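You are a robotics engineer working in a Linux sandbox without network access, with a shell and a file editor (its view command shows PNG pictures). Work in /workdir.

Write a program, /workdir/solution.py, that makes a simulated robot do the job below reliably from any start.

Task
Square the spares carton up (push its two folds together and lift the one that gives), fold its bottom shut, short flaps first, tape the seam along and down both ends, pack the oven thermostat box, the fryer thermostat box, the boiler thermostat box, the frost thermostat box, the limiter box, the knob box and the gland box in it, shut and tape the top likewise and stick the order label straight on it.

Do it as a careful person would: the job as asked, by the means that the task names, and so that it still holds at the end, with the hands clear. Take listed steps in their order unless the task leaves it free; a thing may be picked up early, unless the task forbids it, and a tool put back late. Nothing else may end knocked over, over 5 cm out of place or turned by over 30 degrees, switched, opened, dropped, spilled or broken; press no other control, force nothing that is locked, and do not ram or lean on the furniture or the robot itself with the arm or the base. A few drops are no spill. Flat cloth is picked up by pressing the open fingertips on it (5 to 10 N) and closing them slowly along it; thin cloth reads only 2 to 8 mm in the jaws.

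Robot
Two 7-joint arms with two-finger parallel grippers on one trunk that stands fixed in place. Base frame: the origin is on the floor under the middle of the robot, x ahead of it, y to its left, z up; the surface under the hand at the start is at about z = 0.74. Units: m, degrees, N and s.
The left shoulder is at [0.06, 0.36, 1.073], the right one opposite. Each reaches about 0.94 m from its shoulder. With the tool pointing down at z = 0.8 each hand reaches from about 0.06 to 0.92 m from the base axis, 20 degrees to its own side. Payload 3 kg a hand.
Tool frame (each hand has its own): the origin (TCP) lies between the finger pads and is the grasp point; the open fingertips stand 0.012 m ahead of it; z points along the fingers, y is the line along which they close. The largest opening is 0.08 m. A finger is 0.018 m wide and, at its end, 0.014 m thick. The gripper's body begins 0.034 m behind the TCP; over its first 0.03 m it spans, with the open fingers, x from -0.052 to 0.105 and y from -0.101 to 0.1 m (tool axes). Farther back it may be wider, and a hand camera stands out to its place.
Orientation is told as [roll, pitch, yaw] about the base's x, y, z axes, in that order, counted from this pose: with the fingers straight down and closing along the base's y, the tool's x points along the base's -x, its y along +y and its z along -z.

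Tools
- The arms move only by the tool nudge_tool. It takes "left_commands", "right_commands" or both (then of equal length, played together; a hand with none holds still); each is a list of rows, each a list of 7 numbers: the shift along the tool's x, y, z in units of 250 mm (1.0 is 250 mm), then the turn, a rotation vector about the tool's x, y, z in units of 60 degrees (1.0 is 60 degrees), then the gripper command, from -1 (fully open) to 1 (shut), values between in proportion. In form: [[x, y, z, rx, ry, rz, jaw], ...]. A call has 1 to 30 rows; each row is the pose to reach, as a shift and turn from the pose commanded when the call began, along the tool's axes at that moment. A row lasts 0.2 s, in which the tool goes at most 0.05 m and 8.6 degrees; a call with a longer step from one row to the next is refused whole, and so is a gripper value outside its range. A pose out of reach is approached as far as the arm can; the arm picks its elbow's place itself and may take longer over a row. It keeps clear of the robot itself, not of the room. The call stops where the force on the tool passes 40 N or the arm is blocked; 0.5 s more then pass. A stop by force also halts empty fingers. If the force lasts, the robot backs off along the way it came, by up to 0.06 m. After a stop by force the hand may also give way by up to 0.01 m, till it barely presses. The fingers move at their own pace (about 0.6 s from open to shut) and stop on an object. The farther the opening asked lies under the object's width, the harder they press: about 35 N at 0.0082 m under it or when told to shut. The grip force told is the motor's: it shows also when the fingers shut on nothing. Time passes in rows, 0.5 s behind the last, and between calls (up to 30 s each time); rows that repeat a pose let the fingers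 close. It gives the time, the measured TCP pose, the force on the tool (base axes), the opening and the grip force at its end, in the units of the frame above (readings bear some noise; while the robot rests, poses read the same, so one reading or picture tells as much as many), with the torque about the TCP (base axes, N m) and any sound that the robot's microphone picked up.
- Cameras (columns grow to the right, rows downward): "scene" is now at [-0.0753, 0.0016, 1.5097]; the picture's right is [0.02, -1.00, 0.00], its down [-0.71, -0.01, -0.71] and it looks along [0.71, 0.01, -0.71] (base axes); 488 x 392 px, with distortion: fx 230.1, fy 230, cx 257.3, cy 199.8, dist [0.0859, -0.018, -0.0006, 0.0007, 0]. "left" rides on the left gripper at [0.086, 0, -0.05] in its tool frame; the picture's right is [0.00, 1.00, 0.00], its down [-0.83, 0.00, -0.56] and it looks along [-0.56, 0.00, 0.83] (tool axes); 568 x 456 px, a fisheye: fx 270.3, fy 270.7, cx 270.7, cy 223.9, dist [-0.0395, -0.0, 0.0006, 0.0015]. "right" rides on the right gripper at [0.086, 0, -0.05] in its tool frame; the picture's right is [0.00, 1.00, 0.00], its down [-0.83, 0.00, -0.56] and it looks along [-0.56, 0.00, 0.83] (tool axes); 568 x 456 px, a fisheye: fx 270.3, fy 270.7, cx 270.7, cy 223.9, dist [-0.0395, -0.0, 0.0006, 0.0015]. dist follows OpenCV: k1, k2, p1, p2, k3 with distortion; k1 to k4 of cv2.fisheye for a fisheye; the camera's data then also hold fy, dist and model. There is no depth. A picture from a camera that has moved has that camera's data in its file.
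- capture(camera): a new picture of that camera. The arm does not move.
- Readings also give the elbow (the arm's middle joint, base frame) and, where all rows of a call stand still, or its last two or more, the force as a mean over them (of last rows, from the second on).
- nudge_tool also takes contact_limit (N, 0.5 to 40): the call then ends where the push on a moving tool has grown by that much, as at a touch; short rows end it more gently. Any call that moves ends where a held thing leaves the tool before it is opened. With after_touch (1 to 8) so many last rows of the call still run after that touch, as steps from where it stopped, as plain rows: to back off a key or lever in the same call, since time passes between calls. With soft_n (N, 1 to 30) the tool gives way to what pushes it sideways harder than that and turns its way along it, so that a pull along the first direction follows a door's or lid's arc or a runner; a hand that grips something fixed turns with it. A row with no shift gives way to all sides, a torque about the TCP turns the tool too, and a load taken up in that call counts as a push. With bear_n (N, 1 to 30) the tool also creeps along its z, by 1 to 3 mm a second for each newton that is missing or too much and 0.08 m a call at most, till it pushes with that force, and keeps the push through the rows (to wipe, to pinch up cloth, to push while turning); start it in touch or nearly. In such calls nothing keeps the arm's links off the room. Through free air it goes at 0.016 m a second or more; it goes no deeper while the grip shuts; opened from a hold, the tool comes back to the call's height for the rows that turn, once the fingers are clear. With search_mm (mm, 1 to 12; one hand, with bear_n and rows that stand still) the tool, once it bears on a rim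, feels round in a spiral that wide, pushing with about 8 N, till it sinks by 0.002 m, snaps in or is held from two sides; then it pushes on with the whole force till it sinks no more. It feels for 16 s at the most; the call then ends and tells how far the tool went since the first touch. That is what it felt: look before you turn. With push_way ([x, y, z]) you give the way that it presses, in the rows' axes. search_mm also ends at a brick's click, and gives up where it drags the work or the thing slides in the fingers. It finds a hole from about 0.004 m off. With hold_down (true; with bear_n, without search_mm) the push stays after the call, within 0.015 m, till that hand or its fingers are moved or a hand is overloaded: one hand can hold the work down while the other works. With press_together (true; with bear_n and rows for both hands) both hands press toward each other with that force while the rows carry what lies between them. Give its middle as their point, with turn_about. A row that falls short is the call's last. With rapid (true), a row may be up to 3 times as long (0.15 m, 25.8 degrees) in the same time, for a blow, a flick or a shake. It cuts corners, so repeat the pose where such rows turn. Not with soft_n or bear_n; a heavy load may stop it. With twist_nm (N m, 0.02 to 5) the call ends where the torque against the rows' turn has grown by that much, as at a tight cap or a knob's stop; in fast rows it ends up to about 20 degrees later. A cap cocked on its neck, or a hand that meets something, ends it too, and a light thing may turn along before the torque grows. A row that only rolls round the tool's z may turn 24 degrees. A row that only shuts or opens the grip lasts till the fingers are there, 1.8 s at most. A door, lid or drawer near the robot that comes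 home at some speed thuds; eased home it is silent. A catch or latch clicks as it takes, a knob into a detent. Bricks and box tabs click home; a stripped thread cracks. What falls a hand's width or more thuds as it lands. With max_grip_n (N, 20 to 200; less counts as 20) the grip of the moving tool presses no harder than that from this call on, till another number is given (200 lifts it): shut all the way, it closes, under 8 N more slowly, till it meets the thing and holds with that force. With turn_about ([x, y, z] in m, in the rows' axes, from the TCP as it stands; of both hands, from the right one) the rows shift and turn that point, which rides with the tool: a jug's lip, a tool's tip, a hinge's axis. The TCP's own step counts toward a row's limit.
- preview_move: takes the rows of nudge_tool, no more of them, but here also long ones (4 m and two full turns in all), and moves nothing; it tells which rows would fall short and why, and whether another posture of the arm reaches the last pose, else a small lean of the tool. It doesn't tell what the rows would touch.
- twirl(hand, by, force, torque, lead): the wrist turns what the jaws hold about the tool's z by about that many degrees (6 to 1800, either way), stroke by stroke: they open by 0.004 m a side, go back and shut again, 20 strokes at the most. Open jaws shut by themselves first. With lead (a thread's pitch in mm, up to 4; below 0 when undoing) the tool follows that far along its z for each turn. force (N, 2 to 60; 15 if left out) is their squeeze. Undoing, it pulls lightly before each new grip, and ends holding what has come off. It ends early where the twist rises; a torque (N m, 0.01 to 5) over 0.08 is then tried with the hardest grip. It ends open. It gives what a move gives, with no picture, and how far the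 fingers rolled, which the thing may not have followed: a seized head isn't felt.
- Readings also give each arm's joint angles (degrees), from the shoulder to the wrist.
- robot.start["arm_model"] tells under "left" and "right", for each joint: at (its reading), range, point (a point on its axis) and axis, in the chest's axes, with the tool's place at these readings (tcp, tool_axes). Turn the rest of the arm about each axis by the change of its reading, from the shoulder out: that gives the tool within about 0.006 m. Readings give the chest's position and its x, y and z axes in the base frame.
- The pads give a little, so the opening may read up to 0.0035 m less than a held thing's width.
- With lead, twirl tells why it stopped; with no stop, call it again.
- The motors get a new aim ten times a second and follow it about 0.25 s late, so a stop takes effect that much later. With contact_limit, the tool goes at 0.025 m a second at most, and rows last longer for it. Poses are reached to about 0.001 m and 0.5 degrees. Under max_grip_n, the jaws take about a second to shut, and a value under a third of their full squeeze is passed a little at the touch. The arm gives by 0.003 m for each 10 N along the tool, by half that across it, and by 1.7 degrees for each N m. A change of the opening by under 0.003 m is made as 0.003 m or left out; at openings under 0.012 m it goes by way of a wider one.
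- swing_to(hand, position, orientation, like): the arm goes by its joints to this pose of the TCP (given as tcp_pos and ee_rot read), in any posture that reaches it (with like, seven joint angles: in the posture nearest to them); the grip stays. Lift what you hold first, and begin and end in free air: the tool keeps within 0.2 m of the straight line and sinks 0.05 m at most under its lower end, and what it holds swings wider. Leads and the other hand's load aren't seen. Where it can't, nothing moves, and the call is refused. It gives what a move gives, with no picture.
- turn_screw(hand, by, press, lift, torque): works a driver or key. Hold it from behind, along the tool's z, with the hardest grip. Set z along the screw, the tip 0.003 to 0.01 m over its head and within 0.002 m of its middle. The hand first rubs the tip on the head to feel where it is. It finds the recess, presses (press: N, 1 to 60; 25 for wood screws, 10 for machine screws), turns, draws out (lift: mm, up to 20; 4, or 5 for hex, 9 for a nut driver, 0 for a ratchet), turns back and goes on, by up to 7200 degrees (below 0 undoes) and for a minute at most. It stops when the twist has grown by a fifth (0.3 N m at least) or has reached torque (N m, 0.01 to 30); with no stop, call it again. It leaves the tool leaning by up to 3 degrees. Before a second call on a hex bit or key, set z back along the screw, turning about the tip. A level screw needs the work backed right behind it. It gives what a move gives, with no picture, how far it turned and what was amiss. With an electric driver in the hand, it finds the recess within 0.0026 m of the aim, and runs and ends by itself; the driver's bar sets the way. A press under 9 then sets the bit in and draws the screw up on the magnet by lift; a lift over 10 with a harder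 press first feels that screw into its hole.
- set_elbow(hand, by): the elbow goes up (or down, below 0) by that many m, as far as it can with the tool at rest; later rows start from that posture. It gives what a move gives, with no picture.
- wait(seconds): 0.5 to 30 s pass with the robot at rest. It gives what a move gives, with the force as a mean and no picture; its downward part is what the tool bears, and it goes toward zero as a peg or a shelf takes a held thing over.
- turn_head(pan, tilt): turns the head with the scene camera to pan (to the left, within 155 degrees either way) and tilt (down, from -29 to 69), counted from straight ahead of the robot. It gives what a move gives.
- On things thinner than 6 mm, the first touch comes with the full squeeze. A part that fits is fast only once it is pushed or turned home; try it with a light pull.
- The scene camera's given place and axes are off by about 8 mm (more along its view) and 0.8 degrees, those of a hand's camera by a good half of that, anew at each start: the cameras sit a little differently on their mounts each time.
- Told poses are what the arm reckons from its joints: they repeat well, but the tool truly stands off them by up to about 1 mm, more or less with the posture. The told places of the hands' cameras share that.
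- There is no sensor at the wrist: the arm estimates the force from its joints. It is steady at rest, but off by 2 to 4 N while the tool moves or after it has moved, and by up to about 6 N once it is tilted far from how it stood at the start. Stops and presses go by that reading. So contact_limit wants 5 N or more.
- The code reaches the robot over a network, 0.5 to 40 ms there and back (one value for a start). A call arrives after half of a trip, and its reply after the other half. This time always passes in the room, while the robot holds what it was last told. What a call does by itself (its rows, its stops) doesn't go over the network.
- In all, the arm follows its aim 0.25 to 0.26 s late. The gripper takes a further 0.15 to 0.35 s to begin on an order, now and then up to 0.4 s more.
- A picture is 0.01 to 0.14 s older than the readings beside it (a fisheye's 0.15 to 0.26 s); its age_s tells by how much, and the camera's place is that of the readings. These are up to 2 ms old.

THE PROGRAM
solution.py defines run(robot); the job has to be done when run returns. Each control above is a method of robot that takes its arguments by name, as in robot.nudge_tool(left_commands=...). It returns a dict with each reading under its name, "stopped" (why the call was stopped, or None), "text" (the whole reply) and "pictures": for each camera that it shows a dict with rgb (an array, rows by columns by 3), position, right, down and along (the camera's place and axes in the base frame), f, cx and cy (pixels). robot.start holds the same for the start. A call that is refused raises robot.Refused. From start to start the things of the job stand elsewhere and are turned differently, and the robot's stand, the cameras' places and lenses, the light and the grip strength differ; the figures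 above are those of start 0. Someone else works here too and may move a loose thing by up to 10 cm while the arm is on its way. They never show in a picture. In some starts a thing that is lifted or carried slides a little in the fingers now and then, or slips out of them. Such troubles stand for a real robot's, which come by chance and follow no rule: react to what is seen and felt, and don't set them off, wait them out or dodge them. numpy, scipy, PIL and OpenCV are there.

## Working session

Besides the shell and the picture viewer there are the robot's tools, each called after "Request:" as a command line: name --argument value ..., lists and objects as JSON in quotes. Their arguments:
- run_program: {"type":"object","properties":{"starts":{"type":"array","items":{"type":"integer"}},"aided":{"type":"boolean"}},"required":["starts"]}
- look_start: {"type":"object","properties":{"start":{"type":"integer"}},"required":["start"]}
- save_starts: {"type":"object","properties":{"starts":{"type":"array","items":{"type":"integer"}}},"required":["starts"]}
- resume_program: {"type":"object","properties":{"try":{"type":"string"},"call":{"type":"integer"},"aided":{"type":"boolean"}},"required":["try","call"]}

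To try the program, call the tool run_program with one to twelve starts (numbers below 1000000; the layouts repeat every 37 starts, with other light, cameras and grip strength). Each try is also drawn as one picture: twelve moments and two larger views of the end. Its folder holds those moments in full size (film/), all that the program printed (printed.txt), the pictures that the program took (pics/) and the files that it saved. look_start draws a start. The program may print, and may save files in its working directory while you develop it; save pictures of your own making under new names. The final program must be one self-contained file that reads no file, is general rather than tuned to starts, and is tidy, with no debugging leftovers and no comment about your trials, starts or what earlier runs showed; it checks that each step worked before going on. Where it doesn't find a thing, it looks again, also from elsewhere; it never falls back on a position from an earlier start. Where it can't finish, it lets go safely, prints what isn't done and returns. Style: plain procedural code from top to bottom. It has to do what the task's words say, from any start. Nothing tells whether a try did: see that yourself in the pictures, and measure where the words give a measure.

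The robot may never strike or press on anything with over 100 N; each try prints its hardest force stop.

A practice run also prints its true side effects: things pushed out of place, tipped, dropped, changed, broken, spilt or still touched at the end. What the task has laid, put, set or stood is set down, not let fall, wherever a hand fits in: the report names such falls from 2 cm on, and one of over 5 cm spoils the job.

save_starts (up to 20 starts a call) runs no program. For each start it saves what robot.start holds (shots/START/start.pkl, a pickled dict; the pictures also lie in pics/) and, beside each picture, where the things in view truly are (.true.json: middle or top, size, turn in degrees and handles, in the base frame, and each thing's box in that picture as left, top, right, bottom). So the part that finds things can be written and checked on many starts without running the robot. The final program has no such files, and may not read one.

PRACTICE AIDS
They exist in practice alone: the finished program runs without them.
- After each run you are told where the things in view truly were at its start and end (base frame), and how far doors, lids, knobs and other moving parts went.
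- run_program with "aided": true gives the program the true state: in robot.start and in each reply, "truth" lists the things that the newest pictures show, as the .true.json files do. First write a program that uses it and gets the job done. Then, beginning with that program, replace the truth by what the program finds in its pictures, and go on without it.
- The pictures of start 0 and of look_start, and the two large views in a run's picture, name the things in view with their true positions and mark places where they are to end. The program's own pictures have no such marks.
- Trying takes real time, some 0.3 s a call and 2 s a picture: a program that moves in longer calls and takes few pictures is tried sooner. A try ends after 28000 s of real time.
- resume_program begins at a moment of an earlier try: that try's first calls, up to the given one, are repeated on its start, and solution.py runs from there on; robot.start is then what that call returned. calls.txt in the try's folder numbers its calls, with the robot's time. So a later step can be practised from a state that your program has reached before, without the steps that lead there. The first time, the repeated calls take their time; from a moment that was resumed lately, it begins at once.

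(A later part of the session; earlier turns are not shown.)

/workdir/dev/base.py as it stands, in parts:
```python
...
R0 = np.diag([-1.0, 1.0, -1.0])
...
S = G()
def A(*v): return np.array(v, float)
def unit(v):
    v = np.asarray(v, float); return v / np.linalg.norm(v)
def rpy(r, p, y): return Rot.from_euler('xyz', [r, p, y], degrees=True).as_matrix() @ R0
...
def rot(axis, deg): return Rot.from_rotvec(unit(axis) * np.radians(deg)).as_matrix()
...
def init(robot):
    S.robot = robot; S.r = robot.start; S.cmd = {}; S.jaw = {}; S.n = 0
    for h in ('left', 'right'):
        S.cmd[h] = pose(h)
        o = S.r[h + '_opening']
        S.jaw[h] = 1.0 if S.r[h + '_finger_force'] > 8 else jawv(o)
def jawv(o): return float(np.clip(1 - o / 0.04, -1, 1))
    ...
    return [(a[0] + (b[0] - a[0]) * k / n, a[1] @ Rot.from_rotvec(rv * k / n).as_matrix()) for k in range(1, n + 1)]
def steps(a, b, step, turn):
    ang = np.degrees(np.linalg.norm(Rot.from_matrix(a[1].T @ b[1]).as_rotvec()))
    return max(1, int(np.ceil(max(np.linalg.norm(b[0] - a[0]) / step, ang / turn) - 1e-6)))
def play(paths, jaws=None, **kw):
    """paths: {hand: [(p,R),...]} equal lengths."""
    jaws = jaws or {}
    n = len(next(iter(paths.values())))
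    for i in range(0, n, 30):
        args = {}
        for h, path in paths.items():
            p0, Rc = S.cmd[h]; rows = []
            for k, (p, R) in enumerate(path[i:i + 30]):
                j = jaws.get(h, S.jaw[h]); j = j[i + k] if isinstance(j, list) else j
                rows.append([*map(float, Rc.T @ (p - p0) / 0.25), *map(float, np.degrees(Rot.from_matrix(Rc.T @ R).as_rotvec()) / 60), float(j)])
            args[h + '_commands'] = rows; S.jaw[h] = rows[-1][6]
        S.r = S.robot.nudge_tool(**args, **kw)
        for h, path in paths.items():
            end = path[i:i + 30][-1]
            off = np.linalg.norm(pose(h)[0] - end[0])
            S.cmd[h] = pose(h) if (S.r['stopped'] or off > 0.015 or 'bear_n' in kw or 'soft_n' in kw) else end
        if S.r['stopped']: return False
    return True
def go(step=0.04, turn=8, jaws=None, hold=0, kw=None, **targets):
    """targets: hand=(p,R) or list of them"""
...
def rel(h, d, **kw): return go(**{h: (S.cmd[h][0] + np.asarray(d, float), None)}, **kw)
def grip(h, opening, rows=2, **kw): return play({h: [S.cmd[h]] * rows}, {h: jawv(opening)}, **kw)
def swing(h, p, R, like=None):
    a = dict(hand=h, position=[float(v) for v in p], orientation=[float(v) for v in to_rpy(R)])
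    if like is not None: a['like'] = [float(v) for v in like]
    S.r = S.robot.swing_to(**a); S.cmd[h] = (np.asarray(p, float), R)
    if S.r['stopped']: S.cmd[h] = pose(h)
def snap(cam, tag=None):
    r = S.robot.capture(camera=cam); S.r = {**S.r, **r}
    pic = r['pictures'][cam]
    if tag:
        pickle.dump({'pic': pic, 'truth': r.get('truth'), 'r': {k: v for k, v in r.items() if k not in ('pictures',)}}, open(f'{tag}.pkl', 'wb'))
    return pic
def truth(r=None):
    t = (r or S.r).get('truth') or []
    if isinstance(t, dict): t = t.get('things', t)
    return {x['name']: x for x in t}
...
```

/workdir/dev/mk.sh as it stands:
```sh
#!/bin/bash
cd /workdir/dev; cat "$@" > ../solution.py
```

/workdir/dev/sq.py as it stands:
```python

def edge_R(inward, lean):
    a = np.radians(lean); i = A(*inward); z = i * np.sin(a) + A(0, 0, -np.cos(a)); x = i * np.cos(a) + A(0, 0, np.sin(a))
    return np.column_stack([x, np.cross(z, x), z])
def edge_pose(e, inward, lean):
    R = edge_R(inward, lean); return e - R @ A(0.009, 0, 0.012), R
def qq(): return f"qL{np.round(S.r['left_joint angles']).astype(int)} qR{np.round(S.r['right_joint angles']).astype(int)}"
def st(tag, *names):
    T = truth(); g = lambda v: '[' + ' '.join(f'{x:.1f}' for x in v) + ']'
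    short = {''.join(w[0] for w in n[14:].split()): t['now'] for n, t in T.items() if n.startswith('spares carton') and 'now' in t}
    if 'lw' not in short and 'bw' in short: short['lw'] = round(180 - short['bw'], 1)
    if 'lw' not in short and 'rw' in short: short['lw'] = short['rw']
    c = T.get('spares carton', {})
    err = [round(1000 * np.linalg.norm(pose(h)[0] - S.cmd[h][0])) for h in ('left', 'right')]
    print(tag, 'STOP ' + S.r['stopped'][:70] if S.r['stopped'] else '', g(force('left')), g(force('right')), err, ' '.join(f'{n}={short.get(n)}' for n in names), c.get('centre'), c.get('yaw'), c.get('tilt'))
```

Request:
run_program --starts '[5]' --aided true

```text
start 5: the program ran to its end; ended at 28 s after 18 calls; force stops 0; side effects: none; picture: runs/021_start5/film.png
truly, at the start (base frame, m): spares carton middle [0.635, 0.07, 0.742], turned -90.0 degrees; oven thermostat box middle [0.53, 0.245, 0.76], turned -113.0 degrees; spares carton inside top [0.59, 0.07, 0.828], turned -90.0 degrees; fryer thermostat box middle [0.645, 0.265, 0.76], turned -93.0 degrees; boiler thermostat box middle [0.841, 0.105, 0.76], turned 126.0 degrees; frost thermostat box middle [0.593, 0.42, 0.76], turned 90.0 degrees; limiter box middle [0.909, 0.337, 0.758], turned 97.0 degrees; knob box middle [0.897, 0.27, 0.761], turned -177.0 degrees; gland box middle [0.822, 0.192, 0.755], turned 82.0 degrees; order label middle [0.675, -0.485, 0.815], turned -90.0 degrees; spares carton back bottom flap middle [0.541, -0.1, 0.752], turned to 0.0 degrees (shut 90.0, open 0.0); spares carton back wall middle [0.635, -0.1, 0.752], turned to 178.0 degrees (shut 90.0, open 0.0); spares carton front bottom flap middle [0.541, 0.07, 0.742], turned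 to 0.0 degrees (shut 90.0, open 0.0); spares carton back top flap middle [0.729, -0.1, 0.752], turned to 0.0 degrees (shut 90.0, open 0.0); red tape gun middle [0.654, -0.325, 0.769], turned 0.0 degrees; spares carton left bottom flap middle [0.545, 0.105, 0.749], turned to 0.0 degrees (shut 90.0, open 0.0)
truly, at the end (base frame, m): spares carton middle [0.627, 0.085, 0.876], turned -137.0 degrees; oven thermostat box middle [0.53, 0.245, 0.76], turned -113.0 degrees; spares carton inside top [0.686, 0.022, 0.921], turned -137.0 degrees; fryer thermostat box middle [0.645, 0.265, 0.76], turned -93.0 degrees; boiler thermostat box middle [0.841, 0.105, 0.76], turned 126.0 degrees; frost thermostat box middle [0.593, 0.42, 0.76], turned 90.0 degrees; limiter box middle [0.909, 0.337, 0.758], turned 97.0 degrees; knob box middle [0.897, 0.27, 0.761], turned -177.0 degrees; gland box middle [0.822, 0.192, 0.755], turned 82.0 degrees; order label middle [0.675, -0.485, 0.815], turned -90.0 degrees; spares carton right wall middle [0.597, -0.063, 0.876], turned to 89.4 degrees (shut 90.0, open 0.0); spares carton front bottom flap middle [0.627, 0.085, 0.97], turned to 0.0 degrees (shut 90.0, open 0.0); spares carton right bottom flap middle [0.597, -0.062, 0.966], turned to 0.1 degrees (shut 90.0, open 0.0); spares carton right top flap middle [0.597, -0.062, 0.787], turned to -0.0 degrees (shut 90.0, open 0.0); spares carton front top flap middle [0.627, 0.085, 0.783], turned to -0.1 degrees (shut 90.0, open 0.0); spares carton back wall middle [0.744, -0.043, 0.876], turned to 90.6 degrees (shut 90.0, open 0.0)
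truly, parts that move: spares carton back bottom flap turns from 90 (shut) to 0 (open) degrees: 0 at the start, 0 to 0 on the way, -0 at the end; spares carton back wall turns from 90 (shut) to 0 (open) degrees: 178 at the start, 50.7 to 178 on the way, 90.6 at the end; spares carton front bottom flap turns from 90 (shut) to 0 (open) degrees: 0 at the start, 0 to 0 on the way, 0 at the end; spares carton back top flap turns from 90 (shut) to 0 (open) degrees: 0 at the start, 0 to 0 on the way, 0 at the end; spares carton left bottom flap turns from 90 (shut) to 0 (open) degrees: 0 at the start, 0 to 0 on the way, 0 at the end; spares carton left wall turns from 90 (shut) to 0 (open) degrees: 2 at the start, 2 to 129.8 on the way, 129.7 at the end; spares carton left top flap turns from 90 (shut) to 0 (open) degrees: 0 at the start, 0 to 0 on the way, 0 at the end; spares carton front top flap turns from 90 (shut) to 0 (open) degrees: 0 at the start, -0.1 to 0 on the way, -0.1 at the end
push  [-2.6 15.8 0.5] [-1.3 -18.1 2.7] [9, 9]  [0.636, 0.07, 0.742] -90.0 0
135  [-0.6 -0.1 -2.3] [-2.7 -1.9 -2.5] [1, 1] lw=128.6 [0.635, 0.067, 0.853] -90.0 59
qL[-25  37  36 114  70  56  41] qR[ 12  24  11 113  48  39  74]
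r0  [-2.1 -0.7 -2.6] [-3.7 -1.0 -1.4] [0, 1] lw=129.1 [0.635, 0.061, 0.868] -90.0 58
qL[-28  39  38 113  73  61  38] qR[ -2  28  18 113  73  52  50]
r0  [-1.4 -0.1 -1.7] [-4.6 -1.3 -2.2] [1, 1] lw=129.7 [0.599, 0.042, 0.918] -93.0 59
qL[-33  35  44 120  81  67  34] qR[-14  29  23 120  90  78  33]
r30  [-1.7 -0.1 -2.9] [-4.6 -1.6 -2.8] [1, 1] lw=129.3 [0.539, 0.043, 0.926] -133.0 65
qL[-36  34  46 128  90  71  55] qR[-17  26  25 128  97  82  56]
r60  [-2.2 0.4 -2.5] [-5.5 -1.2 -2.9] [1, 1] lw=128.9 [0.515, 0.042, 0.95] -147.0 77
qL[-40  31  51 134 103  68  78] qR[-19  23  28 135 108  80  81]
r90  [-1.6 -0.2 -1.9] [-6.2 -1.3 -1.4] [0, 1] lw=104.4 [0.592, 0.072, 0.876] -144.0 90
qL[-37  36  51 132 115  56  98] qR[-17  26  30 134 120  67 104]
r90  [-3.2 -0.1 -2.5] [-4.4 -1.0 -2.6] [1, 0] lw=89.4 [0.627, 0.085, 0.876] -137.0 90
qL[-33  43  46 126 112  55  96] qR[-16  34  28 128 117  67 101]
```

```bash
cd /workdir; python3 dev/lp.py 1.5 4 s s:160,100,360,270
```

```text
/workdir/runs/021_start5/ 7 (510, 1200, 3)
```

View /workdir/view/a.png

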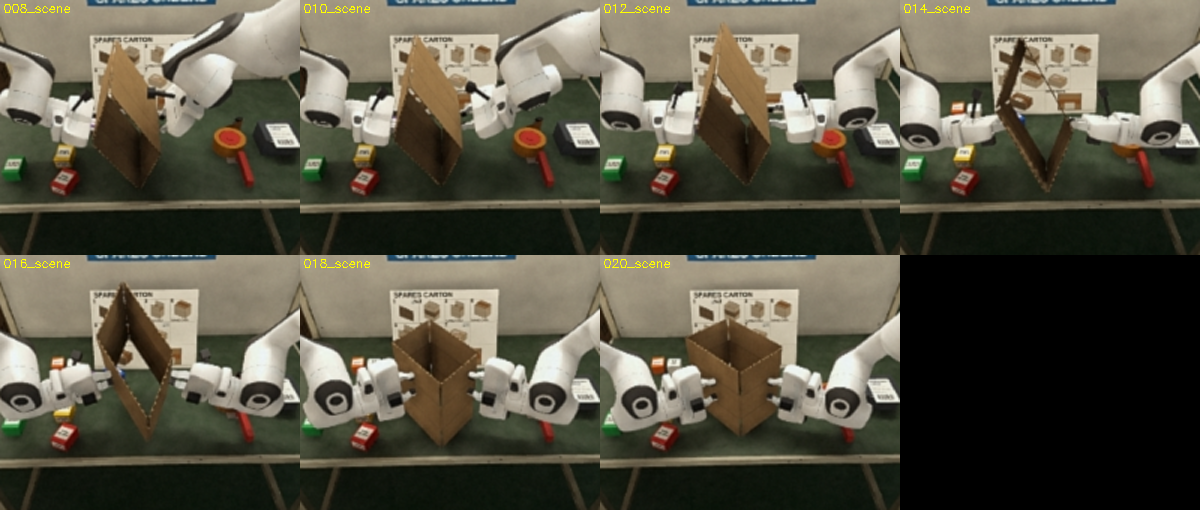

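```bash
cd /workdir/dev; cat >> sq.py <<'EOF'
Z = A(0, 0, 1)
def corners(up=1):
    """inner corners P0 (front/left) P1 (front/right) P2 P3 from truth; up=1: bottom up"""
    T = truth(); c = T['spares carton']; y = np.radians(c['yaw']); u = A(np.cos(y), np.sin(y), 0); n = up * np.cross(Z, u)
    g = lambda k: T.get('spares carton ' + k, {}).get('now')
    th = g('left wall') or g('right wall') or 180 - g('back wall')
    v = np.cos(np.radians(th)) * u + np.sin(np.radians(th)) * n
    P0 = A(*c['centre']) + 0.002 * n - 0.12 * u
    return np.array([P0, P0 + 0.24 * u, P0 + 0.24 * u + 0.17 * v, P0 + 0.17 * v]), th
def down(x):
    x = unit(x); z = -Z; return np.column_stack([x, np.cross(z, x), z])
EOF
cat > s2.py <<'EOF'
def run(robot):
    init(robot)
    go(left=(S.cmd['left'][0] + A(0, 0.06, 0.02), None), right=(S.cmd['right'][0] + A(0, -0.06, 0.02), None), step=0.01); snap('scene'); st('rel', 'lw')
    go(left=(S.cmd['left'][0] + A(0, 0.03, 0.2), None), right=(S.cmd['right'][0] + A(0, -0.03, 0.2), None))
    go(left=(A(0.55, 0.32, 1.12), rpy(0, 0, 0)), right=(A(0.55, -0.25, 1.12), rpy(0, 0, 0)), jaws={'left': 1, 'right': 1}); snap('scene'); st('away', 'lw')
    P, th = corners(); print(np.round(P, 3).tolist(), th)
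    u = unit(P[1] - P[0]); v = unit(P[3] - P[0]); inn = np.cross(Z, v); inn *= np.sign(inn @ -u)
    H = (P[1] + P[2]) / 2; H[2] = 0.876 + 0.0505 - 0.004
    R = down(np.cross(Z, u))
    H = H - 0.02 * R[:, 0]
    def at(a, r=0.07):
        s, c = np.sin(np.radians(a)), np.cos(np.radians(a))
        e = H + r * (s * inn + c * Z) + 0.004 * (-c * inn + s * Z)
        return e - inn * (0.014 if a <= 90 else -0.014) + 0.012 * Z, R
    go(right=(at(-12)[0] + 0.08 * Z, R)); go(right=at(-12), step=0.02)
    for a in (20, 40, 60, 80, 90):
        go(right=[at(a - 10), at(a)], step=0.008, hold=1); snap('scene'); st(f'a{a}', 'lw', 'rbf', 'fbf', 'bbf')
    rel('right', (0, 0, 0.13), step=0.01); snap('scene'); st('up', 'lw', 'rbf', 'fbf', 'bbf')
    S.r = robot.wait(seconds=10); st('wait', 'lw', 'rbf', 'fbf', 'bbf')
EOF
./mk.sh base.py sq.py s2.py
```

```text
(no output)
```

Request:
resume_program --try "021_start5" --call 18 --aided true

```text
start 5: the program ran to its end; ended at 53 s after 20 calls; force stops 0; side effects: none; picture: runs/022_start5/film.png
truly, at the start (base frame, m): spares carton middle [0.635, 0.07, 0.742], turned -90.0 degrees; oven thermostat box middle [0.53, 0.245, 0.76], turned -113.0 degrees; spares carton inside top [0.59, 0.07, 0.828], turned -90.0 degrees; fryer thermostat box middle [0.645, 0.265, 0.76], turned -93.0 degrees; boiler thermostat box middle [0.841, 0.105, 0.76], turned 126.0 degrees; frost thermostat box middle [0.593, 0.42, 0.76], turned 90.0 degrees; limiter box middle [0.909, 0.337, 0.758], turned 97.0 degrees; knob box middle [0.897, 0.27, 0.761], turned -177.0 degrees; gland box middle [0.822, 0.192, 0.755], turned 82.0 degrees; order label middle [0.675, -0.485, 0.815], turned -90.0 degrees; spares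 carton back bottom flap middle [0.541, -0.1, 0.752], turned to 0.0 degrees (shut 90.0, open 0.0); spares carton back wall middle [0.635, -0.1, 0.752], turned to 178.0 degrees (shut 90.0, open 0.0); spares carton front bottom flap middle [0.541, 0.07, 0.742], turned to 0.0 degrees (shut 90.0, open 0.0); spares carton back top flap middle [0.729, -0.1, 0.752], turned to 0.0 degrees (shut 90.0, open 0.0); red tape gun middle [0.654, -0.325, 0.769], turned 0.0 degrees; spares carton left bottom flap middle [0.545, 0.105, 0.749], turned to 0.0 degrees (shut 90.0, open 0.0)
truly, at the end (base frame, m): spares carton middle [0.627, 0.085, 0.876], turned -137.0 degrees; oven thermostat box middle [0.53, 0.245, 0.76], turned -113.0 degrees; spares carton inside top [0.686, 0.022, 0.921], turned -137.0 degrees; fryer thermostat box middle [0.645, 0.265, 0.76], turned -93.0 degrees; boiler thermostat box middle [0.841, 0.105, 0.76], turned 126.0 degrees; frost thermostat box middle [0.593, 0.42, 0.76], turned 90.0 degrees; limiter box middle [0.909, 0.337, 0.758], turned 97.0 degrees; knob box middle [0.897, 0.27, 0.761], turned -177.0 degrees; gland box middle [0.822, 0.192, 0.755], turned 82.0 degrees; order label middle [0.675, -0.485, 0.815], turned -90.0 degrees; spares carton right bottom flap middle [0.597, -0.062, 0.966], turned to 0.1 degrees (shut 90.0, open 0.0); spares carton front bottom flap middle [0.627, 0.085, 0.97], turned to 0.0 degrees (shut 90.0, open 0.0); spares carton right wall middle [0.597, -0.063, 0.876], turned to 89.4 degrees (shut 90.0, open 0.0); spares carton back bottom flap middle [0.744, -0.043, 0.97], turned to -0.0 degrees (shut 90.0, open 0.0); spares carton left bottom flap middle [0.775, 0.104, 0.966], turned to -0.0 degrees (shut 90.0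, open 0.0); spares carton back wall middle [0.744, -0.043, 0.876], turned to 90.6 degrees (shut 90.0, open 0.0)
truly, parts that move: spares carton back bottom flap turns from 90 (shut) to 0 (open) degrees: 0 at the start, 0 to 0 on the way, -0 at the end; spares carton back wall turns from 90 (shut) to 0 (open) degrees: 178 at the start, 50.2 to 178 on the way, 90.6 at the end; spares carton front bottom flap turns from 90 (shut) to 0 (open) degrees: 0 at the start, 0 to 0 on the way, 0 at the end; spares carton back top flap turns from 90 (shut) to 0 (open) degrees: 0 at the start, 0 to 0.8 on the way, 0.8 at the end; spares carton left bottom flap turns from 90 (shut) to 0 (open) degrees: 0 at the start, 0 to 0 on the way, -0 at the end; spares carton left wall turns from 90 (shut) to 0 (open) degrees: 2 at the start, 2 to 129.8 on the way, 89.4 at the end; spares carton left top flap turns from 90 (shut) to 0 (open) degrees: 0 at the start, 0 to 0 on the way, 0 at the end; spares carton front top flap turns from 90 (shut) to 0 (open) degrees: 0 at the start, -0.1 to 0 on the way, -0.1 at the end
rel  [-3.8 -1.6 -1.1] [-4.2 -0.9 -2.0] [1, 1] lw=89.4 [0.627, 0.085, 0.876] -137.0 90
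away  [-1.1 0.8 -1.2] [-1.3 -1.8 -1.7] [0, 0] lw=89.4 [0.627, 0.085, 0.876] -137.0 90
[[0.716, 0.165, 0.876], [0.541, 0.002, 0.876], [0.655, -0.124, 0.876], [0.831, 0.04, 0.876]] 89.4
a20  [-2.8 1.3 -1.1] [-0.2 -1.6 -0.8] [0, 0] lw=89.4 rbf=0.1 fbf=0.0 bbf=-0.0 [0.627, 0.085, 0.876] -137.0 90
a40  [-1.7 2.2 -1.7] [-0.3 0.0 -1.9] [0, 0] lw=89.4 rbf=0.1 fbf=0.0 bbf=-0.0 [0.627, 0.085, 0.876] -137.0 90
a60  [-1.8 2.1 -1.7] [-1.1 -1.1 -1.2] [0, 0] lw=89.4 rbf=0.1 fbf=0.0 bbf=-0.0 [0.627, 0.085, 0.876] -137.0 90
a80  [-1.7 2.1 -1.7] [-0.5 -1.1 -1.9] [0, 0] lw=89.4 rbf=0.1 fbf=0.0 bbf=-0.0 [0.627, 0.085, 0.876] -137.0 90
a90  [-1.5 2.3 -1.9] [-0.7 -0.7 -1.7] [0, 0] lw=89.4 rbf=0.1 fbf=0.0 bbf=-0.0 [0.627, 0.085, 0.876] -137.0 90
up  [-1.6 2.4 -1.8] [-0.1 -0.7 -1.5] [0, 0] lw=89.4 rbf=0.1 fbf=0.0 bbf=-0.0 [0.627, 0.085, 0.876] -137.0 90
wait  [-1.7 2.5 -1.9] [0.1 -0.8 -1.4] [0, 0] lw=89.4 rbf=0.1 fbf=0.0 bbf=-0.0 [0.627, 0.085, 0.876] -137.0 90
```

```bash
cd /workdir; python3 dev/lp.py 1.8 4 s-8: s:180,100,340,250
```

```text
/workdir/runs/022_start5/ 8 (540, 1152, 3)
```

View /workdir/view/a.png

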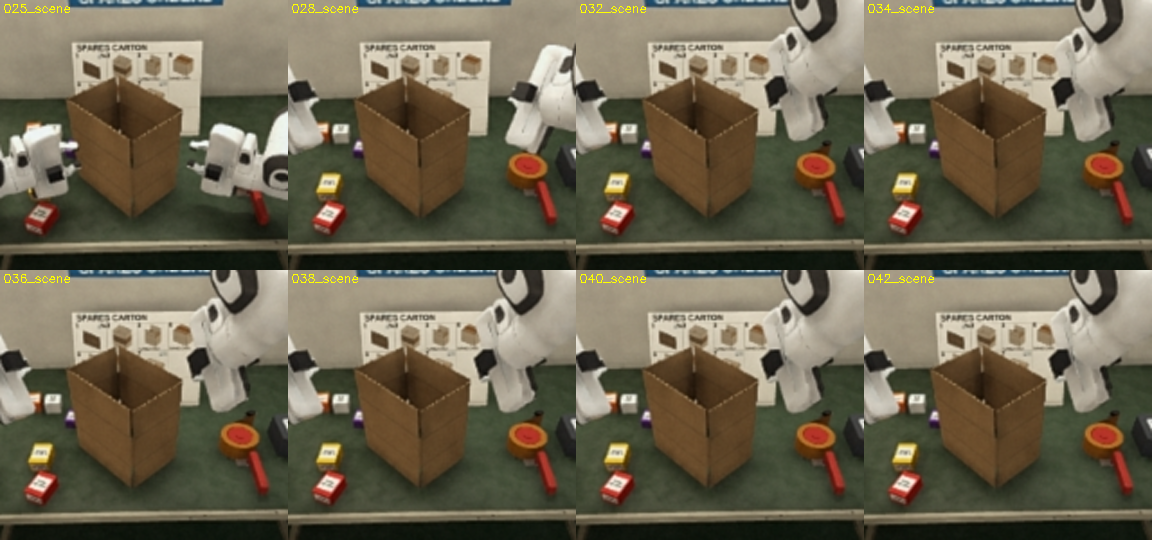

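```bash
cd /workdir; ls runs/022_start5 runs/022_start5/film | head -30; tail -22 runs/022_start5/calls.txt | tr '\n' ';'; cat > dev/s3.py <<'EOF'
def run(robot):
    init(robot); print(S.r['text'])
EOF
cd dev; ./mk.sh base.py sq.py s3.py
```

```text
runs/022_start5:
calls.txt
film
film.png
pics
printed.txt
solution.py

runs/022_start5/film:
00_0s.png
01_6s.png
02_18s.png
03_25s.png
04_28s.png
05_35s.png
06_38s.png
07_40s.png
08_41s.png
09_41s.png
10_53s.png
11_53s.png
17 28.4 s nudge_tool;18 28.4 s capture;19 30.3 s nudge_tool;20 30.3 s capture;21 32.9 s nudge_tool;22 35.2 s nudge_tool;23 35.2 s capture;24 37.0 s nudge_tool;25 37.7 s nudge_tool;26 38.4 s nudge_tool;27 38.4 s capture;28 39.2 s nudge_tool;29 39.2 s capture;30 39.9 s nudge_tool;31 39.9 s capture;32 40.7 s nudge_tool;33 40.7 s capture;34 41.4 s nudge_tool;35 41.4 s capture;36 42.2 s nudge_tool;37 42.2 s capture;38 52.7 s wait;
```

Request:
resume_program --try "022_start5" --call 26 --aided true

```text
start 5: the program ran to its end; ended at 38 s after 0 calls; force stops 0; side effects: none; picture: runs/023_start5/film.png
truly, at the start (base frame, m): spares carton middle [0.635, 0.07, 0.742], turned -90.0 degrees; oven thermostat box middle [0.53, 0.245, 0.76], turned -113.0 degrees; spares carton inside top [0.59, 0.07, 0.828], turned -90.0 degrees; fryer thermostat box middle [0.645, 0.265, 0.76], turned -93.0 degrees; boiler thermostat box middle [0.841, 0.105, 0.76], turned 126.0 degrees; frost thermostat box middle [0.593, 0.42, 0.76], turned 90.0 degrees; limiter box middle [0.909, 0.337, 0.758], turned 97.0 degrees; knob box middle [0.897, 0.27, 0.761], turned -177.0 degrees; gland box middle [0.822, 0.192, 0.755], turned 82.0 degrees; order label middle [0.675, -0.485, 0.815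], turned -90.0 degrees; spares carton back bottom flap middle [0.541, -0.1, 0.752], turned to 0.0 degrees (shut 90.0, open 0.0); spares carton back wall middle [0.635, -0.1, 0.752], turned to 178.0 degrees (shut 90.0, open 0.0); spares carton front bottom flap middle [0.541, 0.07, 0.742], turned to 0.0 degrees (shut 90.0, open 0.0); spares carton back top flap middle [0.729, -0.1, 0.752], turned to 0.0 degrees (shut 90.0, open 0.0); red tape gun middle [0.654, -0.325, 0.769], turned 0.0 degrees; spares carton left bottom flap middle [0.545, 0.105, 0.749], turned to 0.0 degrees (shut 90.0, open 0.0)
truly, at the end (base frame, m): spares carton middle [0.627, 0.085, 0.876], turned -137.0 degrees; oven thermostat box middle [0.53, 0.245, 0.76], turned -113.0 degrees; spares carton inside top [0.686, 0.022, 0.921], turned -137.0 degrees; fryer thermostat box middle [0.645, 0.265, 0.76], turned -93.0 degrees; frost thermostat box middle [0.593, 0.42, 0.76], turned 90.0 degrees; limiter box middle [0.909, 0.337, 0.758], turned 97.0 degrees; knob box middle [0.897, 0.27, 0.761], turned -177.0 degrees; gland box middle [0.822, 0.192, 0.755], turned 82.0 degrees; order label middle [0.675, -0.485, 0.815], turned -90.0 degrees; spares carton right bottom flap middle [0.597, -0.062, 0.966], turned to 0.1 degrees (shut 90.0, open 0.0); spares carton front bottom flap middle [0.627, 0.085, 0.97], turned to 0.0 degrees (shut 90.0, open 0.0); spares carton right wall middle [0.597, -0.063, 0.876], turned to 89.4 degrees (shut 90.0, open 0.0); spares carton back bottom flap middle [0.744, -0.043, 0.97], turned to -0.0 degrees (shut 90.0, open 0.0); spares carton left bottom flap middle [0.775, 0.104, 0.966], turned to -0.0 degrees (shut 90.0, open 0.0); spares carton back wall middle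 [0.744, -0.043, 0.876], turned to 90.6 degrees (shut 90.0, open 0.0); spares carton right top flap middle [0.597, -0.062, 0.787], turned to -0.0 degrees (shut 90.0, open 0.0)
truly, parts that move: spares carton back bottom flap turns from 90 (shut) to 0 (open) degrees: 0 at the start, 0 to 0 on the way, -0 at the end; spares carton back wall turns from 90 (shut) to 0 (open) degrees: 178 at the start, 90.6 to 178 on the way, 90.6 at the end; spares carton front bottom flap turns from 90 (shut) to 0 (open) degrees: 0 at the start, 0 to 0 on the way, 0 at the end; spares carton back top flap turns from 90 (shut) to 0 (open) degrees: 0 at the start, 0 to 0.8 on the way, 0.8 at the end; spares carton left bottom flap turns from 90 (shut) to 0 (open) degrees: 0 at the start, 0 to 0 on the way, -0 at the end; spares carton right wall turns from 90 (shut) to 0 (open) degrees: 89.4 at the start, 89.4 to 89.4 on the way, 89.4 at the end; spares carton right bottom flap turns from 90 (shut) to 0 (open) degrees: 0.1 at the start, 0.1 to 0.1 on the way, 0.1 at the end; spares carton right top flap turns from 90 (shut) to 0 (open) degrees: -0 at the start, -0 to -0 on the way, -0 at the end
clock: 38.4
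left_tcp_pos: [0.5861, 0.2285, 1.0982]
left_ee_rot: [63.6, -33.3, -103.1]
left_ft_force: [-2.8, 1.3, -1.1]
left_ft_torque: [0.11, -0.06, -0.26]
left_opening: 0.0
left_finger_force: 21.9
left_joint angles: [-103.1, 24.0, 117.9, 133.2, 163.6, 7.4, 118.9]
left_elbow: [0.1101, 0.4671, 1.3771]
right_tcp_pos: [0.5718, -0.1417, 1.0867]
right_ee_rot: [-35.5, -13.2, 114.3]
right_ft_force: [-0.2, -1.6, -0.8]
right_ft_torque: [0.03, -0.1, 0.11]
right_opening: 0.0
right_finger_force: 22.1
right_joint angles: [-45.5, 21.1, 75.8, 105.6, 163.8, -33.0, 103.3]
right_elbow: [0.2098, -0.3989, 1.36]
right hand out of reach, approached as far as the arm can: row 1 (row 1: joint 5, 6 at its end (1 is at the shoulder); short by 0.007 m and 2.0 degrees)
right joints allow a turn about the tool's z of: [10.0, -320.0]
chest position: [0.0001, -0.0, 1.0731]
chest axes: [[1.0, 0.0, 0.0], [0.0, 1.0, 0.0], [0.0, 0.0, 1.0]]
head pan, tilt: [-1.5, 44.6]
```

```bash
cd /workdir/dev; python3 - <<'EOF'
s=open('base.py').read()
s=s.replace('''def steps(a, b, step, turn):''','''def split(R):
    """tilt (rotation vector) and twist (degrees) of a hand orientation"""
    ax = np.cross(A(0, 0, -1), R[:, 2]); n = np.linalg.norm(ax)
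    tilt = ax / n * np.arctan2(n, -R[2, 2]) if n > 1e-9 else np.zeros(3)
    M = Rot.from_rotvec(-tilt).as_matrix() @ R @ R0
    return tilt, np.degrees(np.arctan2(M[1, 0], M[0, 0]))
def join(tilt, twist): return Rot.from_rotvec(tilt).as_matrix() @ rpy(0, 0, twist)
def near(a, ref): return ref + (a - ref + 180) % 360 - 180
SIDE = {'left': 1, 'right': -1}
def twist_now(h):
    q = S.r[h + '_joint angles']; return near(split(S.cmd[h][1])[1], SIDE[h] * (q[6] - 10))
def travel(step=0.045, turn=8, jaws=None, **targets):
    ends = {}
    for h, (p, R) in targets.items():
        t1, w1 = split(R); ends[h] = (S.cmd[h][0], split(S.cmd[h][1])[0], twist_now(h), np.asarray(p, float), t1, near(w1, -SIDE[h] * 65))
    n = max(int(np.ceil(max(np.linalg.norm(p1 - p0) / step, (np.degrees(np.linalg.norm(t1 - t0)) + abs(w1 - w0)) / turn, 1))) for p0, t0, w0, p1, t1, w1 in ends.values())
    return play({h: [(p0 + (p1 - p0) * s, join(t0 + (t1 - t0) * s, w0 + (w1 - w0) * s)) for s in np.arange(1, n + 1) / n] for h, (p0, t0, w0, p1, t1, w1) in ends.items()}, jaws)
def steps(a, b, step, turn):''')
s=s.replace('''    for i in range(0, n, 30):
        args = {}''','''    size = 20 if any(np.linalg.norm(Rot.from_matrix(S.cmd[h][1].T @ R).as_rotvec()) > 2.6 for h in paths for p, R in paths[h]) else 30
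    for i in range(0, n, size):
        args = {}''').replace('path[i:i + 30]','path[i:i + size]')
s=s.replace('''        for h, path in paths.items():
            end = path''','''        for l in S.r['text'].split('\\n'):
            if 'out of reach' in l or 'short by' in l: print('!!', l[:200])
        for h, path in paths.items():
            end = path''')
open('base.py','w').write(s)
s=open('s2.py').read()
s=s[:s.index('    go(left=(S.cmd')]+s[s.index('    go(left=(A(0.55'):]
s=s.replace("go(left=(A(0.55","travel(left=(A(0.55").replace("go(right=(at(-12)[0] + 0.08 * Z, R))","travel(right=(at(-12)[0] + 0.08 * Z, R))")
open('s2.py','w').write(s)
EOF
./mk.sh base.py sq.py s2.py
```

```text
(no output)
```

Request:
resume_program --try "022_start5" --call 21 --aided true

```text
start 5: the program ran to its end; ended at 68 s after 18 calls; force stops 1, the hardest at 46 N; side effects: none; picture: runs/024_start5/film.png
truly, at the start (base frame, m): spares carton middle [0.635, 0.07, 0.742], turned -90.0 degrees; oven thermostat box middle [0.53, 0.245, 0.76], turned -113.0 degrees; spares carton inside top [0.59, 0.07, 0.828], turned -90.0 degrees; fryer thermostat box middle [0.645, 0.265, 0.76], turned -93.0 degrees; boiler thermostat box middle [0.841, 0.105, 0.76], turned 126.0 degrees; frost thermostat box middle [0.593, 0.42, 0.76], turned 90.0 degrees; limiter box middle [0.909, 0.337, 0.758], turned 97.0 degrees; knob box middle [0.897, 0.27, 0.761], turned -177.0 degrees; gland box middle [0.822, 0.192, 0.755], turned 82.0 degrees; order label middle [0.675, -0.485, 0.815], turned -90.0 degrees; spares carton back bottom flap middle [0.541, -0.1, 0.752], turned to 0.0 degrees (shut 90.0, open 0.0); spares carton back wall middle [0.635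, -0.1, 0.752], turned to 178.0 degrees (shut 90.0, open 0.0); spares carton front bottom flap middle [0.541, 0.07, 0.742], turned to 0.0 degrees (shut 90.0, open 0.0); spares carton back top flap middle [0.729, -0.1, 0.752], turned to 0.0 degrees (shut 90.0, open 0.0); red tape gun middle [0.654, -0.325, 0.769], turned 0.0 degrees; spares carton left bottom flap middle [0.545, 0.105, 0.749], turned to 0.0 degrees (shut 90.0, open 0.0)
truly, at the end (base frame, m): spares carton middle [0.704, 0.146, 0.876], turned -134.0 degrees; oven thermostat box middle [0.53, 0.245, 0.76], turned -113.0 degrees; spares carton inside top [0.766, 0.085, 0.921], turned -134.0 degrees; fryer thermostat box middle [0.645, 0.265, 0.76], turned -93.0 degrees; frost thermostat box middle [0.593, 0.42, 0.76], turned 90.0 degrees; limiter box middle [0.909, 0.337, 0.758], turned 97.0 degrees; knob box middle [0.897, 0.27, 0.761], turned -177.0 degrees; spares carton right bottom flap middle [0.659, -0.017, 0.966], turned to 6.4 degrees (shut 90.0, open 0.0); spares carton back bottom flap middle [0.777, -0.013, 0.97], turned to -1.4 degrees (shut 90.0, open 0.0); spares carton front bottom flap middle [0.704, 0.146, 0.97], turned to 0.0 degrees (shut 90.0, open 0.0); spares carton right wall middle [0.654, -0.02, 0.876], turned to 68.7 degrees (shut 90.0, open 0.0); spares carton back wall middle [0.776, -0.012, 0.876], turned to 111.3 degrees (shut 90.0, open 0.0); spares carton left bottom flap middle [0.826, 0.153, 0.966], turned to -0.0 degrees (shut 90.0, open 0.0); spares carton right top flap middle [0.654, -0.019, 0.787], turned to 0.0 degrees (shut 90.0, open 0.0); spares carton left wall middle [0.826, 0.153, 0.876], turned to 68.7 degrees (shut 90.0, open 0.0); spares carton back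 top flap middle [0.777, -0.012, 0.783], turned to -0.7 degrees (shut 90.0, open 0.0)
truly, parts that move: spares carton back bottom flap turns from 90 (shut) to 0 (open) degrees: 0 at the start, -4.2 to 0 on the way, -1.4 at the end; spares carton back wall turns from 90 (shut) to 0 (open) degrees: 178 at the start, 90.6 to 178 on the way, 111.3 at the end; spares carton front bottom flap turns from 90 (shut) to 0 (open) degrees: 0 at the start, 0 to 0 on the way, 0 at the end; spares carton back top flap turns from 90 (shut) to 0 (open) degrees: 0 at the start, -0.9 to 0.8 on the way, -0.7 at the end; spares carton left bottom flap turns from 90 (shut) to 0 (open) degrees: 0 at the start, 0 to 0 on the way, -0 at the end; spares carton right wall turns from 90 (shut) to 0 (open) degrees: 89.4 at the start, 68.7 to 89.4 on the way, 68.7 at the end; spares carton right bottom flap turns from 90 (shut) to 0 (open) degrees: 0.1 at the start, 0.1 to 18.9 on the way, 6.4 at the end; spares carton right top flap turns from 90 (shut) to 0 (open) degrees: -0 at the start, -0 to -0 on the way, 0 at the end
away  [0.1 -2.7 0.3] [0.3 0.0 -0.9] [1, 1] lw=89.4 [0.627, 0.085, 0.876] -137.0 90
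[[0.716, 0.165, 0.876], [0.541, 0.002, 0.876], [0.655, -0.124, 0.876], [0.831, 0.04, 0.876]] 89.4
a20  [-1.4 -1.9 0.8] [-0.2 0.1 3.4] [1, 1] lw=79.3 rbf=3.6 fbf=0.0 bbf=-0.0 [0.653, 0.106, 0.876] -137.0 90
a40  [-1.7 -1.9 1.7] [0.0 -1.0 2.1] [1, 1] lw=74.2 rbf=5.1 fbf=0.0 bbf=-0.0 [0.678, 0.124, 0.876] -137.0 90
a60  [-1.0 -1.2 1.3] [-0.2 -1.8 24.5] [1, 14] lw=74.2 rbf=18.7 fbf=0.0 bbf=-3.1 [0.676, 0.125, 0.876] -137.0 90
a80  [-1.4 -1.5 -0.5] [-0.5 -2.7 34.1] [1, 0] lw=71.2 rbf=18.9 fbf=0.0 bbf=-4.2 [0.69, 0.136, 0.876] -136.0 90
a90  [-2.4 -1.1 -1.1] [0.4 0.3 7.3] [0, 0] lw=68.7 rbf=11.7 fbf=0.0 bbf=-2.2 [0.704, 0.146, 0.876] -135.0 90
up  [-2.4 -1.4 -0.8] [-0.5 -0.7 -0.6] [1, 3] lw=68.7 rbf=6.4 fbf=0.0 bbf=-1.4 [0.704, 0.146, 0.876] -134.0 90
wait  [-2.4 -1.4 -0.7] [-0.4 -0.8 -0.5] [1, 3] lw=68.7 rbf=6.4 fbf=0.0 bbf=-1.4 [0.704, 0.146, 0.876] -134.0 90
```

```bash
cd /workdir; python3 dev/lp.py 1.8 4 s-7: s:180,100,340,250
```

```text
/workdir/runs/024_start5/ 7 (540, 1152, 3)
```

View /workdir/view/a.png

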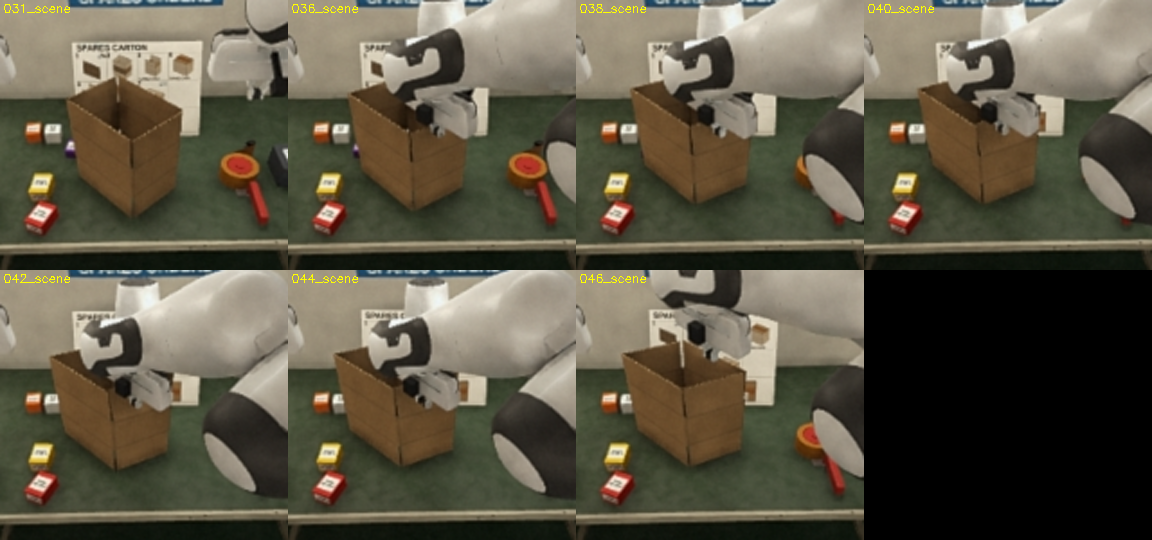

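```bash
cd /workdir/dev; cat >> base.py <<'EOF'
def home(h, p, R):
    s = SIDE[h]; az = np.degrees(np.arctan2(-s * (p[1] - s * 0.36), p[0] - 0.06)); w = near(split(R)[1], -s * 65)
    swing(h, p, R, like=[az, 10, 0, 120, 0, 50, az + s * w])
EOF
cat > s2.py <<'EOF'
def run(robot):
    init(robot)
    home('left', A(0.5, 0.36, 1.1), rpy(0, 0, 0)); home('right', A(0.55, -0.25, 1.12), rpy(0, 0, 0)); snap('scene'); print(qq())
    P, th = corners(); c = P.mean(0); u = unit(P[1] - P[0]); n = np.cross(Z, u)
    g = (P[2] + P[3]) / 2 + 0.002 * n - 0.02 * u; g[2] = 0.995; R = down(u)
    travel(right=(g + 0.07 * Z, R), jaws={'right': jawv(0.05)}); go(right=(g, R), step=0.02); grip('right', -0.01, 2, max_grip_n=20)
    T = rot(Z, 47); g2 = A(0.63, 0, c[2]) + T @ (g - c)
    go(right=[(g + 0.004 * Z, R), (g2 + 0.004 * Z, T @ R), (g2, T @ R)], step=0.01, turn=3); snap('scene'); st('moved', 'lw', 'bbf'); print(S.r['right_opening'], S.r['right_finger_force'])
    grip('right', 0.05, 2); rel('right', (0, 0, 0.07)); snap('scene'); st('free', 'lw', 'bbf')
    P, th = corners(); HL = (P[0] + P[3]) / 2; HR = (P[1] + P[2]) / 2; HL[2] = HR[2] = 0.9225; print(HL, HR)
    def at(a, r=0.03, lean=72):
        out = {}
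        for h, H in (('left', HL), ('right', HR)):
            inn = A(0, -SIDE[h], 0); s, c = np.sin(np.radians(a)), np.cos(np.radians(a)); R = edge_R(inn, lean)
            e = H + r * (s * inn + c * Z) + 0.004 * (-c * inn + s * Z)
            out[h] = (e - R @ A(0.009 if a < 90 - lean else -0.009, 0, 0.012), R)
        return out
    o = at(0); out = lambda d, z: {h: (o[h][0] + A(0, SIDE[h] * d, z), o[h][1]) for h in o}
    travel(**out(0.06, 0.12), jaws={'left': jawv(0.06), 'right': jawv(0.06)}); go(**out(0.04, 0)); go(**out(0.0, 0), step=0.008); snap('scene'); st('touch', 'lw', 'lbf', 'rbf')
    for top in (45, 90, 105):
        seq = [at(a) for a in range(15, top + 1, 15)]
        go(left=[s['left'] for s in seq], right=[s['right'] for s in seq], step=0.004, hold=2); snap('scene'); st(f'a{top}', 'lw', 'lbf', 'rbf', 'fbf', 'bbf')
        seq = [at(a) for a in range(top, -1, -15)]
        go(left=[s['left'] for s in seq], right=[s['right'] for s in seq], step=0.006, hold=2); snap('scene'); st(f'back', 'lw', 'lbf', 'rbf', 'fbf', 'bbf')
    S.r = robot.wait(seconds=15); st('wait', 'lw', 'lbf', 'rbf')
EOF
./mk.sh base.py sq.py s2.py
```

```text
(no output)
```

Request:
resume_program --try "022_start5" --call 21 --aided true

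```text
start 5: the program ran to its end; ended at 103 s after 29 calls; force stops 0; side effects: none; picture: runs/025_start5/film.png
truly, at the start (base frame, m): spares carton middle [0.635, 0.07, 0.742], turned -90.0 degrees; oven thermostat box middle [0.53, 0.245, 0.76], turned -113.0 degrees; spares carton inside top [0.59, 0.07, 0.828], turned -90.0 degrees; fryer thermostat box middle [0.645, 0.265, 0.76], turned -93.0 degrees; boiler thermostat box middle [0.841, 0.105, 0.76], turned 126.0 degrees; frost thermostat box middle [0.593, 0.42, 0.76], turned 90.0 degrees; limiter box middle [0.909, 0.337, 0.758], turned 97.0 degrees; knob box middle [0.897, 0.27, 0.761], turned -177.0 degrees; gland box middle [0.822, 0.192, 0.755], turned 82.0 degrees; order label middle [0.675, -0.485, 0.815], turned -90.0 degrees; spares carton back bottom flap middle [0.541, -0.1, 0.752], turned to 0.0 degrees (shut 90.0, open 0.0); spares carton back wall middle [0.635, -0.1, 0.752], turned to 178.0 degrees (shut 90.0, open 0.0); spares carton front bottom flap middle [0.541, 0.07, 0.742], turned to 0.0 degrees (shut 90.0, open 0.0); spares carton back top flap middle [0.729, -0.1, 0.752], turned to 0.0 degrees (shut 90.0, open 0.0); red tape gun middle [0.654, -0.325, 0.769], turned 0.0 degrees; spares carton left bottom flap middle [0.545, 0.105, 0.749], turned to 0.0 degrees (shut 90.0, open 0.0)
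truly, at the end (base frame, m): spares carton middle [0.549, 0.022, 0.876], turned -90.0 degrees; oven thermostat box middle [0.53, 0.245, 0.76], turned -113.0 degrees; fryer thermostat box middle [0.645, 0.265, 0.76], turned -93.0 degrees; frost thermostat box middle [0.593, 0.42, 0.76], turned 90.0 degrees; knob box middle [0.897, 0.27, 0.761], turned -177.0 degrees; order label middle [0.675, -0.485, 0.815], turned -90.0 degrees; spares carton left bottom flap middle [0.635, 0.111, 0.951], turned to 49.4 degrees (shut 90.0, open 0.0); spares carton right bottom flap middle [0.637, -0.067, 0.951], turned to 50.7 degrees (shut 90.0, open 0.0); spares carton right wall middle [0.637, -0.1, 0.876], turned to 89.5 degrees (shut 90.0, open 0.0); spares carton left wall middle [0.636, 0.144, 0.876], turned to 89.5 degrees (shut 90.0, open 0.0); spares carton right top flap middle [0.637, -0.1, 0.787], turned to -0.0 degrees (shut 90.0, open 0.0); spares carton front bottom flap middle [0.549, 0.022, 0.97], turned to 0.0 degrees (shut 90.0, open 0.0); spares carton back bottom flap middle [0.723, 0.022, 0.97], turned to -0.5 degrees (shut 90.0, open 0.0); spares carton back wall middle [0.723, 0.022, 0.876], turned to 90.5 degrees (shut 90.0, open 0.0); spares carton front top flap middle [0.55, 0.022, 0.783], turned to 0.6 degrees (shut 90.0, open 0.0); red tape gun middle [0.654, -0.325, 0.769], turned 0.0 degrees
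truly, parts that move: spares carton back bottom flap turns from 90 (shut) to 0 (open) degrees: 0 at the start, -0.6 to 0 on the way, -0.5 at the end; spares carton back wall turns from 90 (shut) to 0 (open) degrees: 178 at the start, 90.2 to 178 on the way, 90.5 at the end; spares carton front bottom flap turns from 90 (shut) to 0 (open) degrees: 0 at the start, 0 to 0 on the way, 0 at the end; spares carton back top flap turns from 90 (shut) to 0 (open) degrees: 0 at the start, 0 to 0.8 on the way, 0.6 at the end; spares carton left bottom flap turns from 90 (shut) to 0 (open) degrees: 0 at the start, 0 to 95.6 on the way, 49.4 at the end; spares carton right wall turns from 90 (shut) to 0 (open) degrees: 89.4 at the start, 75.5 to 89.8 on the way, 89.5 at the end; spares carton right bottom flap turns from 90 (shut) to 0 (open) degrees: 0.1 at the start, 0.1 to 98.4 on the way, 50.7 at the end; spares carton right top flap turns from 90 (shut) to 0 (open) degrees: -0 at the start, -0 to -0 on the way, -0 at the end
qL[  0 -20   0 136   0  64   0] qR[  9 -10   3 122   1  68  12]
moved  [-1.8 -0.7 0.8] [1.1 -0.6 -0.6] [0, 1] lw=75.5 bbf=-0.6 [0.549, 0.043, 0.876] -90.0 90
0.0033 17.5
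free  [-1.0 -0.9 0.1] [0.8 0.0 -0.7] [1, 1] lw=75.5 bbf=-0.5 [0.55, 0.043, 0.876] -90.0 90
[0.63429255 0.1417177  0.9225    ] [ 0.63429255 -0.0982823   0.9225    ]
touch  [-2.6 0.8 -0.5] [-3.1 -0.5 -0.7] [0, 1] lw=89.8 lbf=0.7 rbf=0.4 [0.548, 0.022, 0.876] -91.0 90
a45  [-1.3 8.1 4.5] [-6.1 -9.0 2.2] [5, 6] lw=89.8 lbf=35.4 rbf=34.9 fbf=0.0 bbf=-0.5 [0.55, 0.022, 0.876] -90.0 90
back  [-1.6 -2.1 -1.2] [-4.5 1.2 -2.3] [0, 0] lw=89.8 lbf=15.1 rbf=15.0 fbf=0.0 bbf=-0.5 [0.549, 0.022, 0.876] -90.0 90
a90  [-1.1 0.3 6.2] [-4.1 -0.5 4.8] [3, 4] lw=89.7 lbf=82.2 rbf=81.8 fbf=0.0 bbf=-0.5 [0.55, 0.022, 0.876] -90.0 90
back  [-2.0 -2.2 -2.1] [-4.8 1.1 -2.7] [0, 0] lw=89.7 lbf=41.1 rbf=41.5 fbf=0.0 bbf=-0.5 [0.55, 0.022, 0.876] -90.0 90
a105  [-2.3 -2.5 5.3] [-4.2 0.5 4.0] [3, 2] lw=89.7 lbf=95.6 rbf=98.4 fbf=0.0 bbf=-0.5 [0.55, 0.022, 0.876] -90.0 90
back  [-2.6 -3.3 -1.1] [-4.5 0.9 -1.1] [1, 0] lw=89.5 lbf=49.4 rbf=50.7 fbf=0.0 bbf=-0.5 [0.549, 0.022, 0.876] -90.0 90
wait  [-2.7 -3.3 -1.0] [-4.6 0.9 -1.0] [1, 0] lw=89.5 lbf=49.4 rbf=50.7 [0.549, 0.022, 0.876] -90.0 90
```

```bash
cd /workdir; python3 dev/lp.py 1.6 4 s-8: s:170,100,350,250
```

```text
/workdir/runs/025_start5/ 8 (480, 1152, 3)
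```

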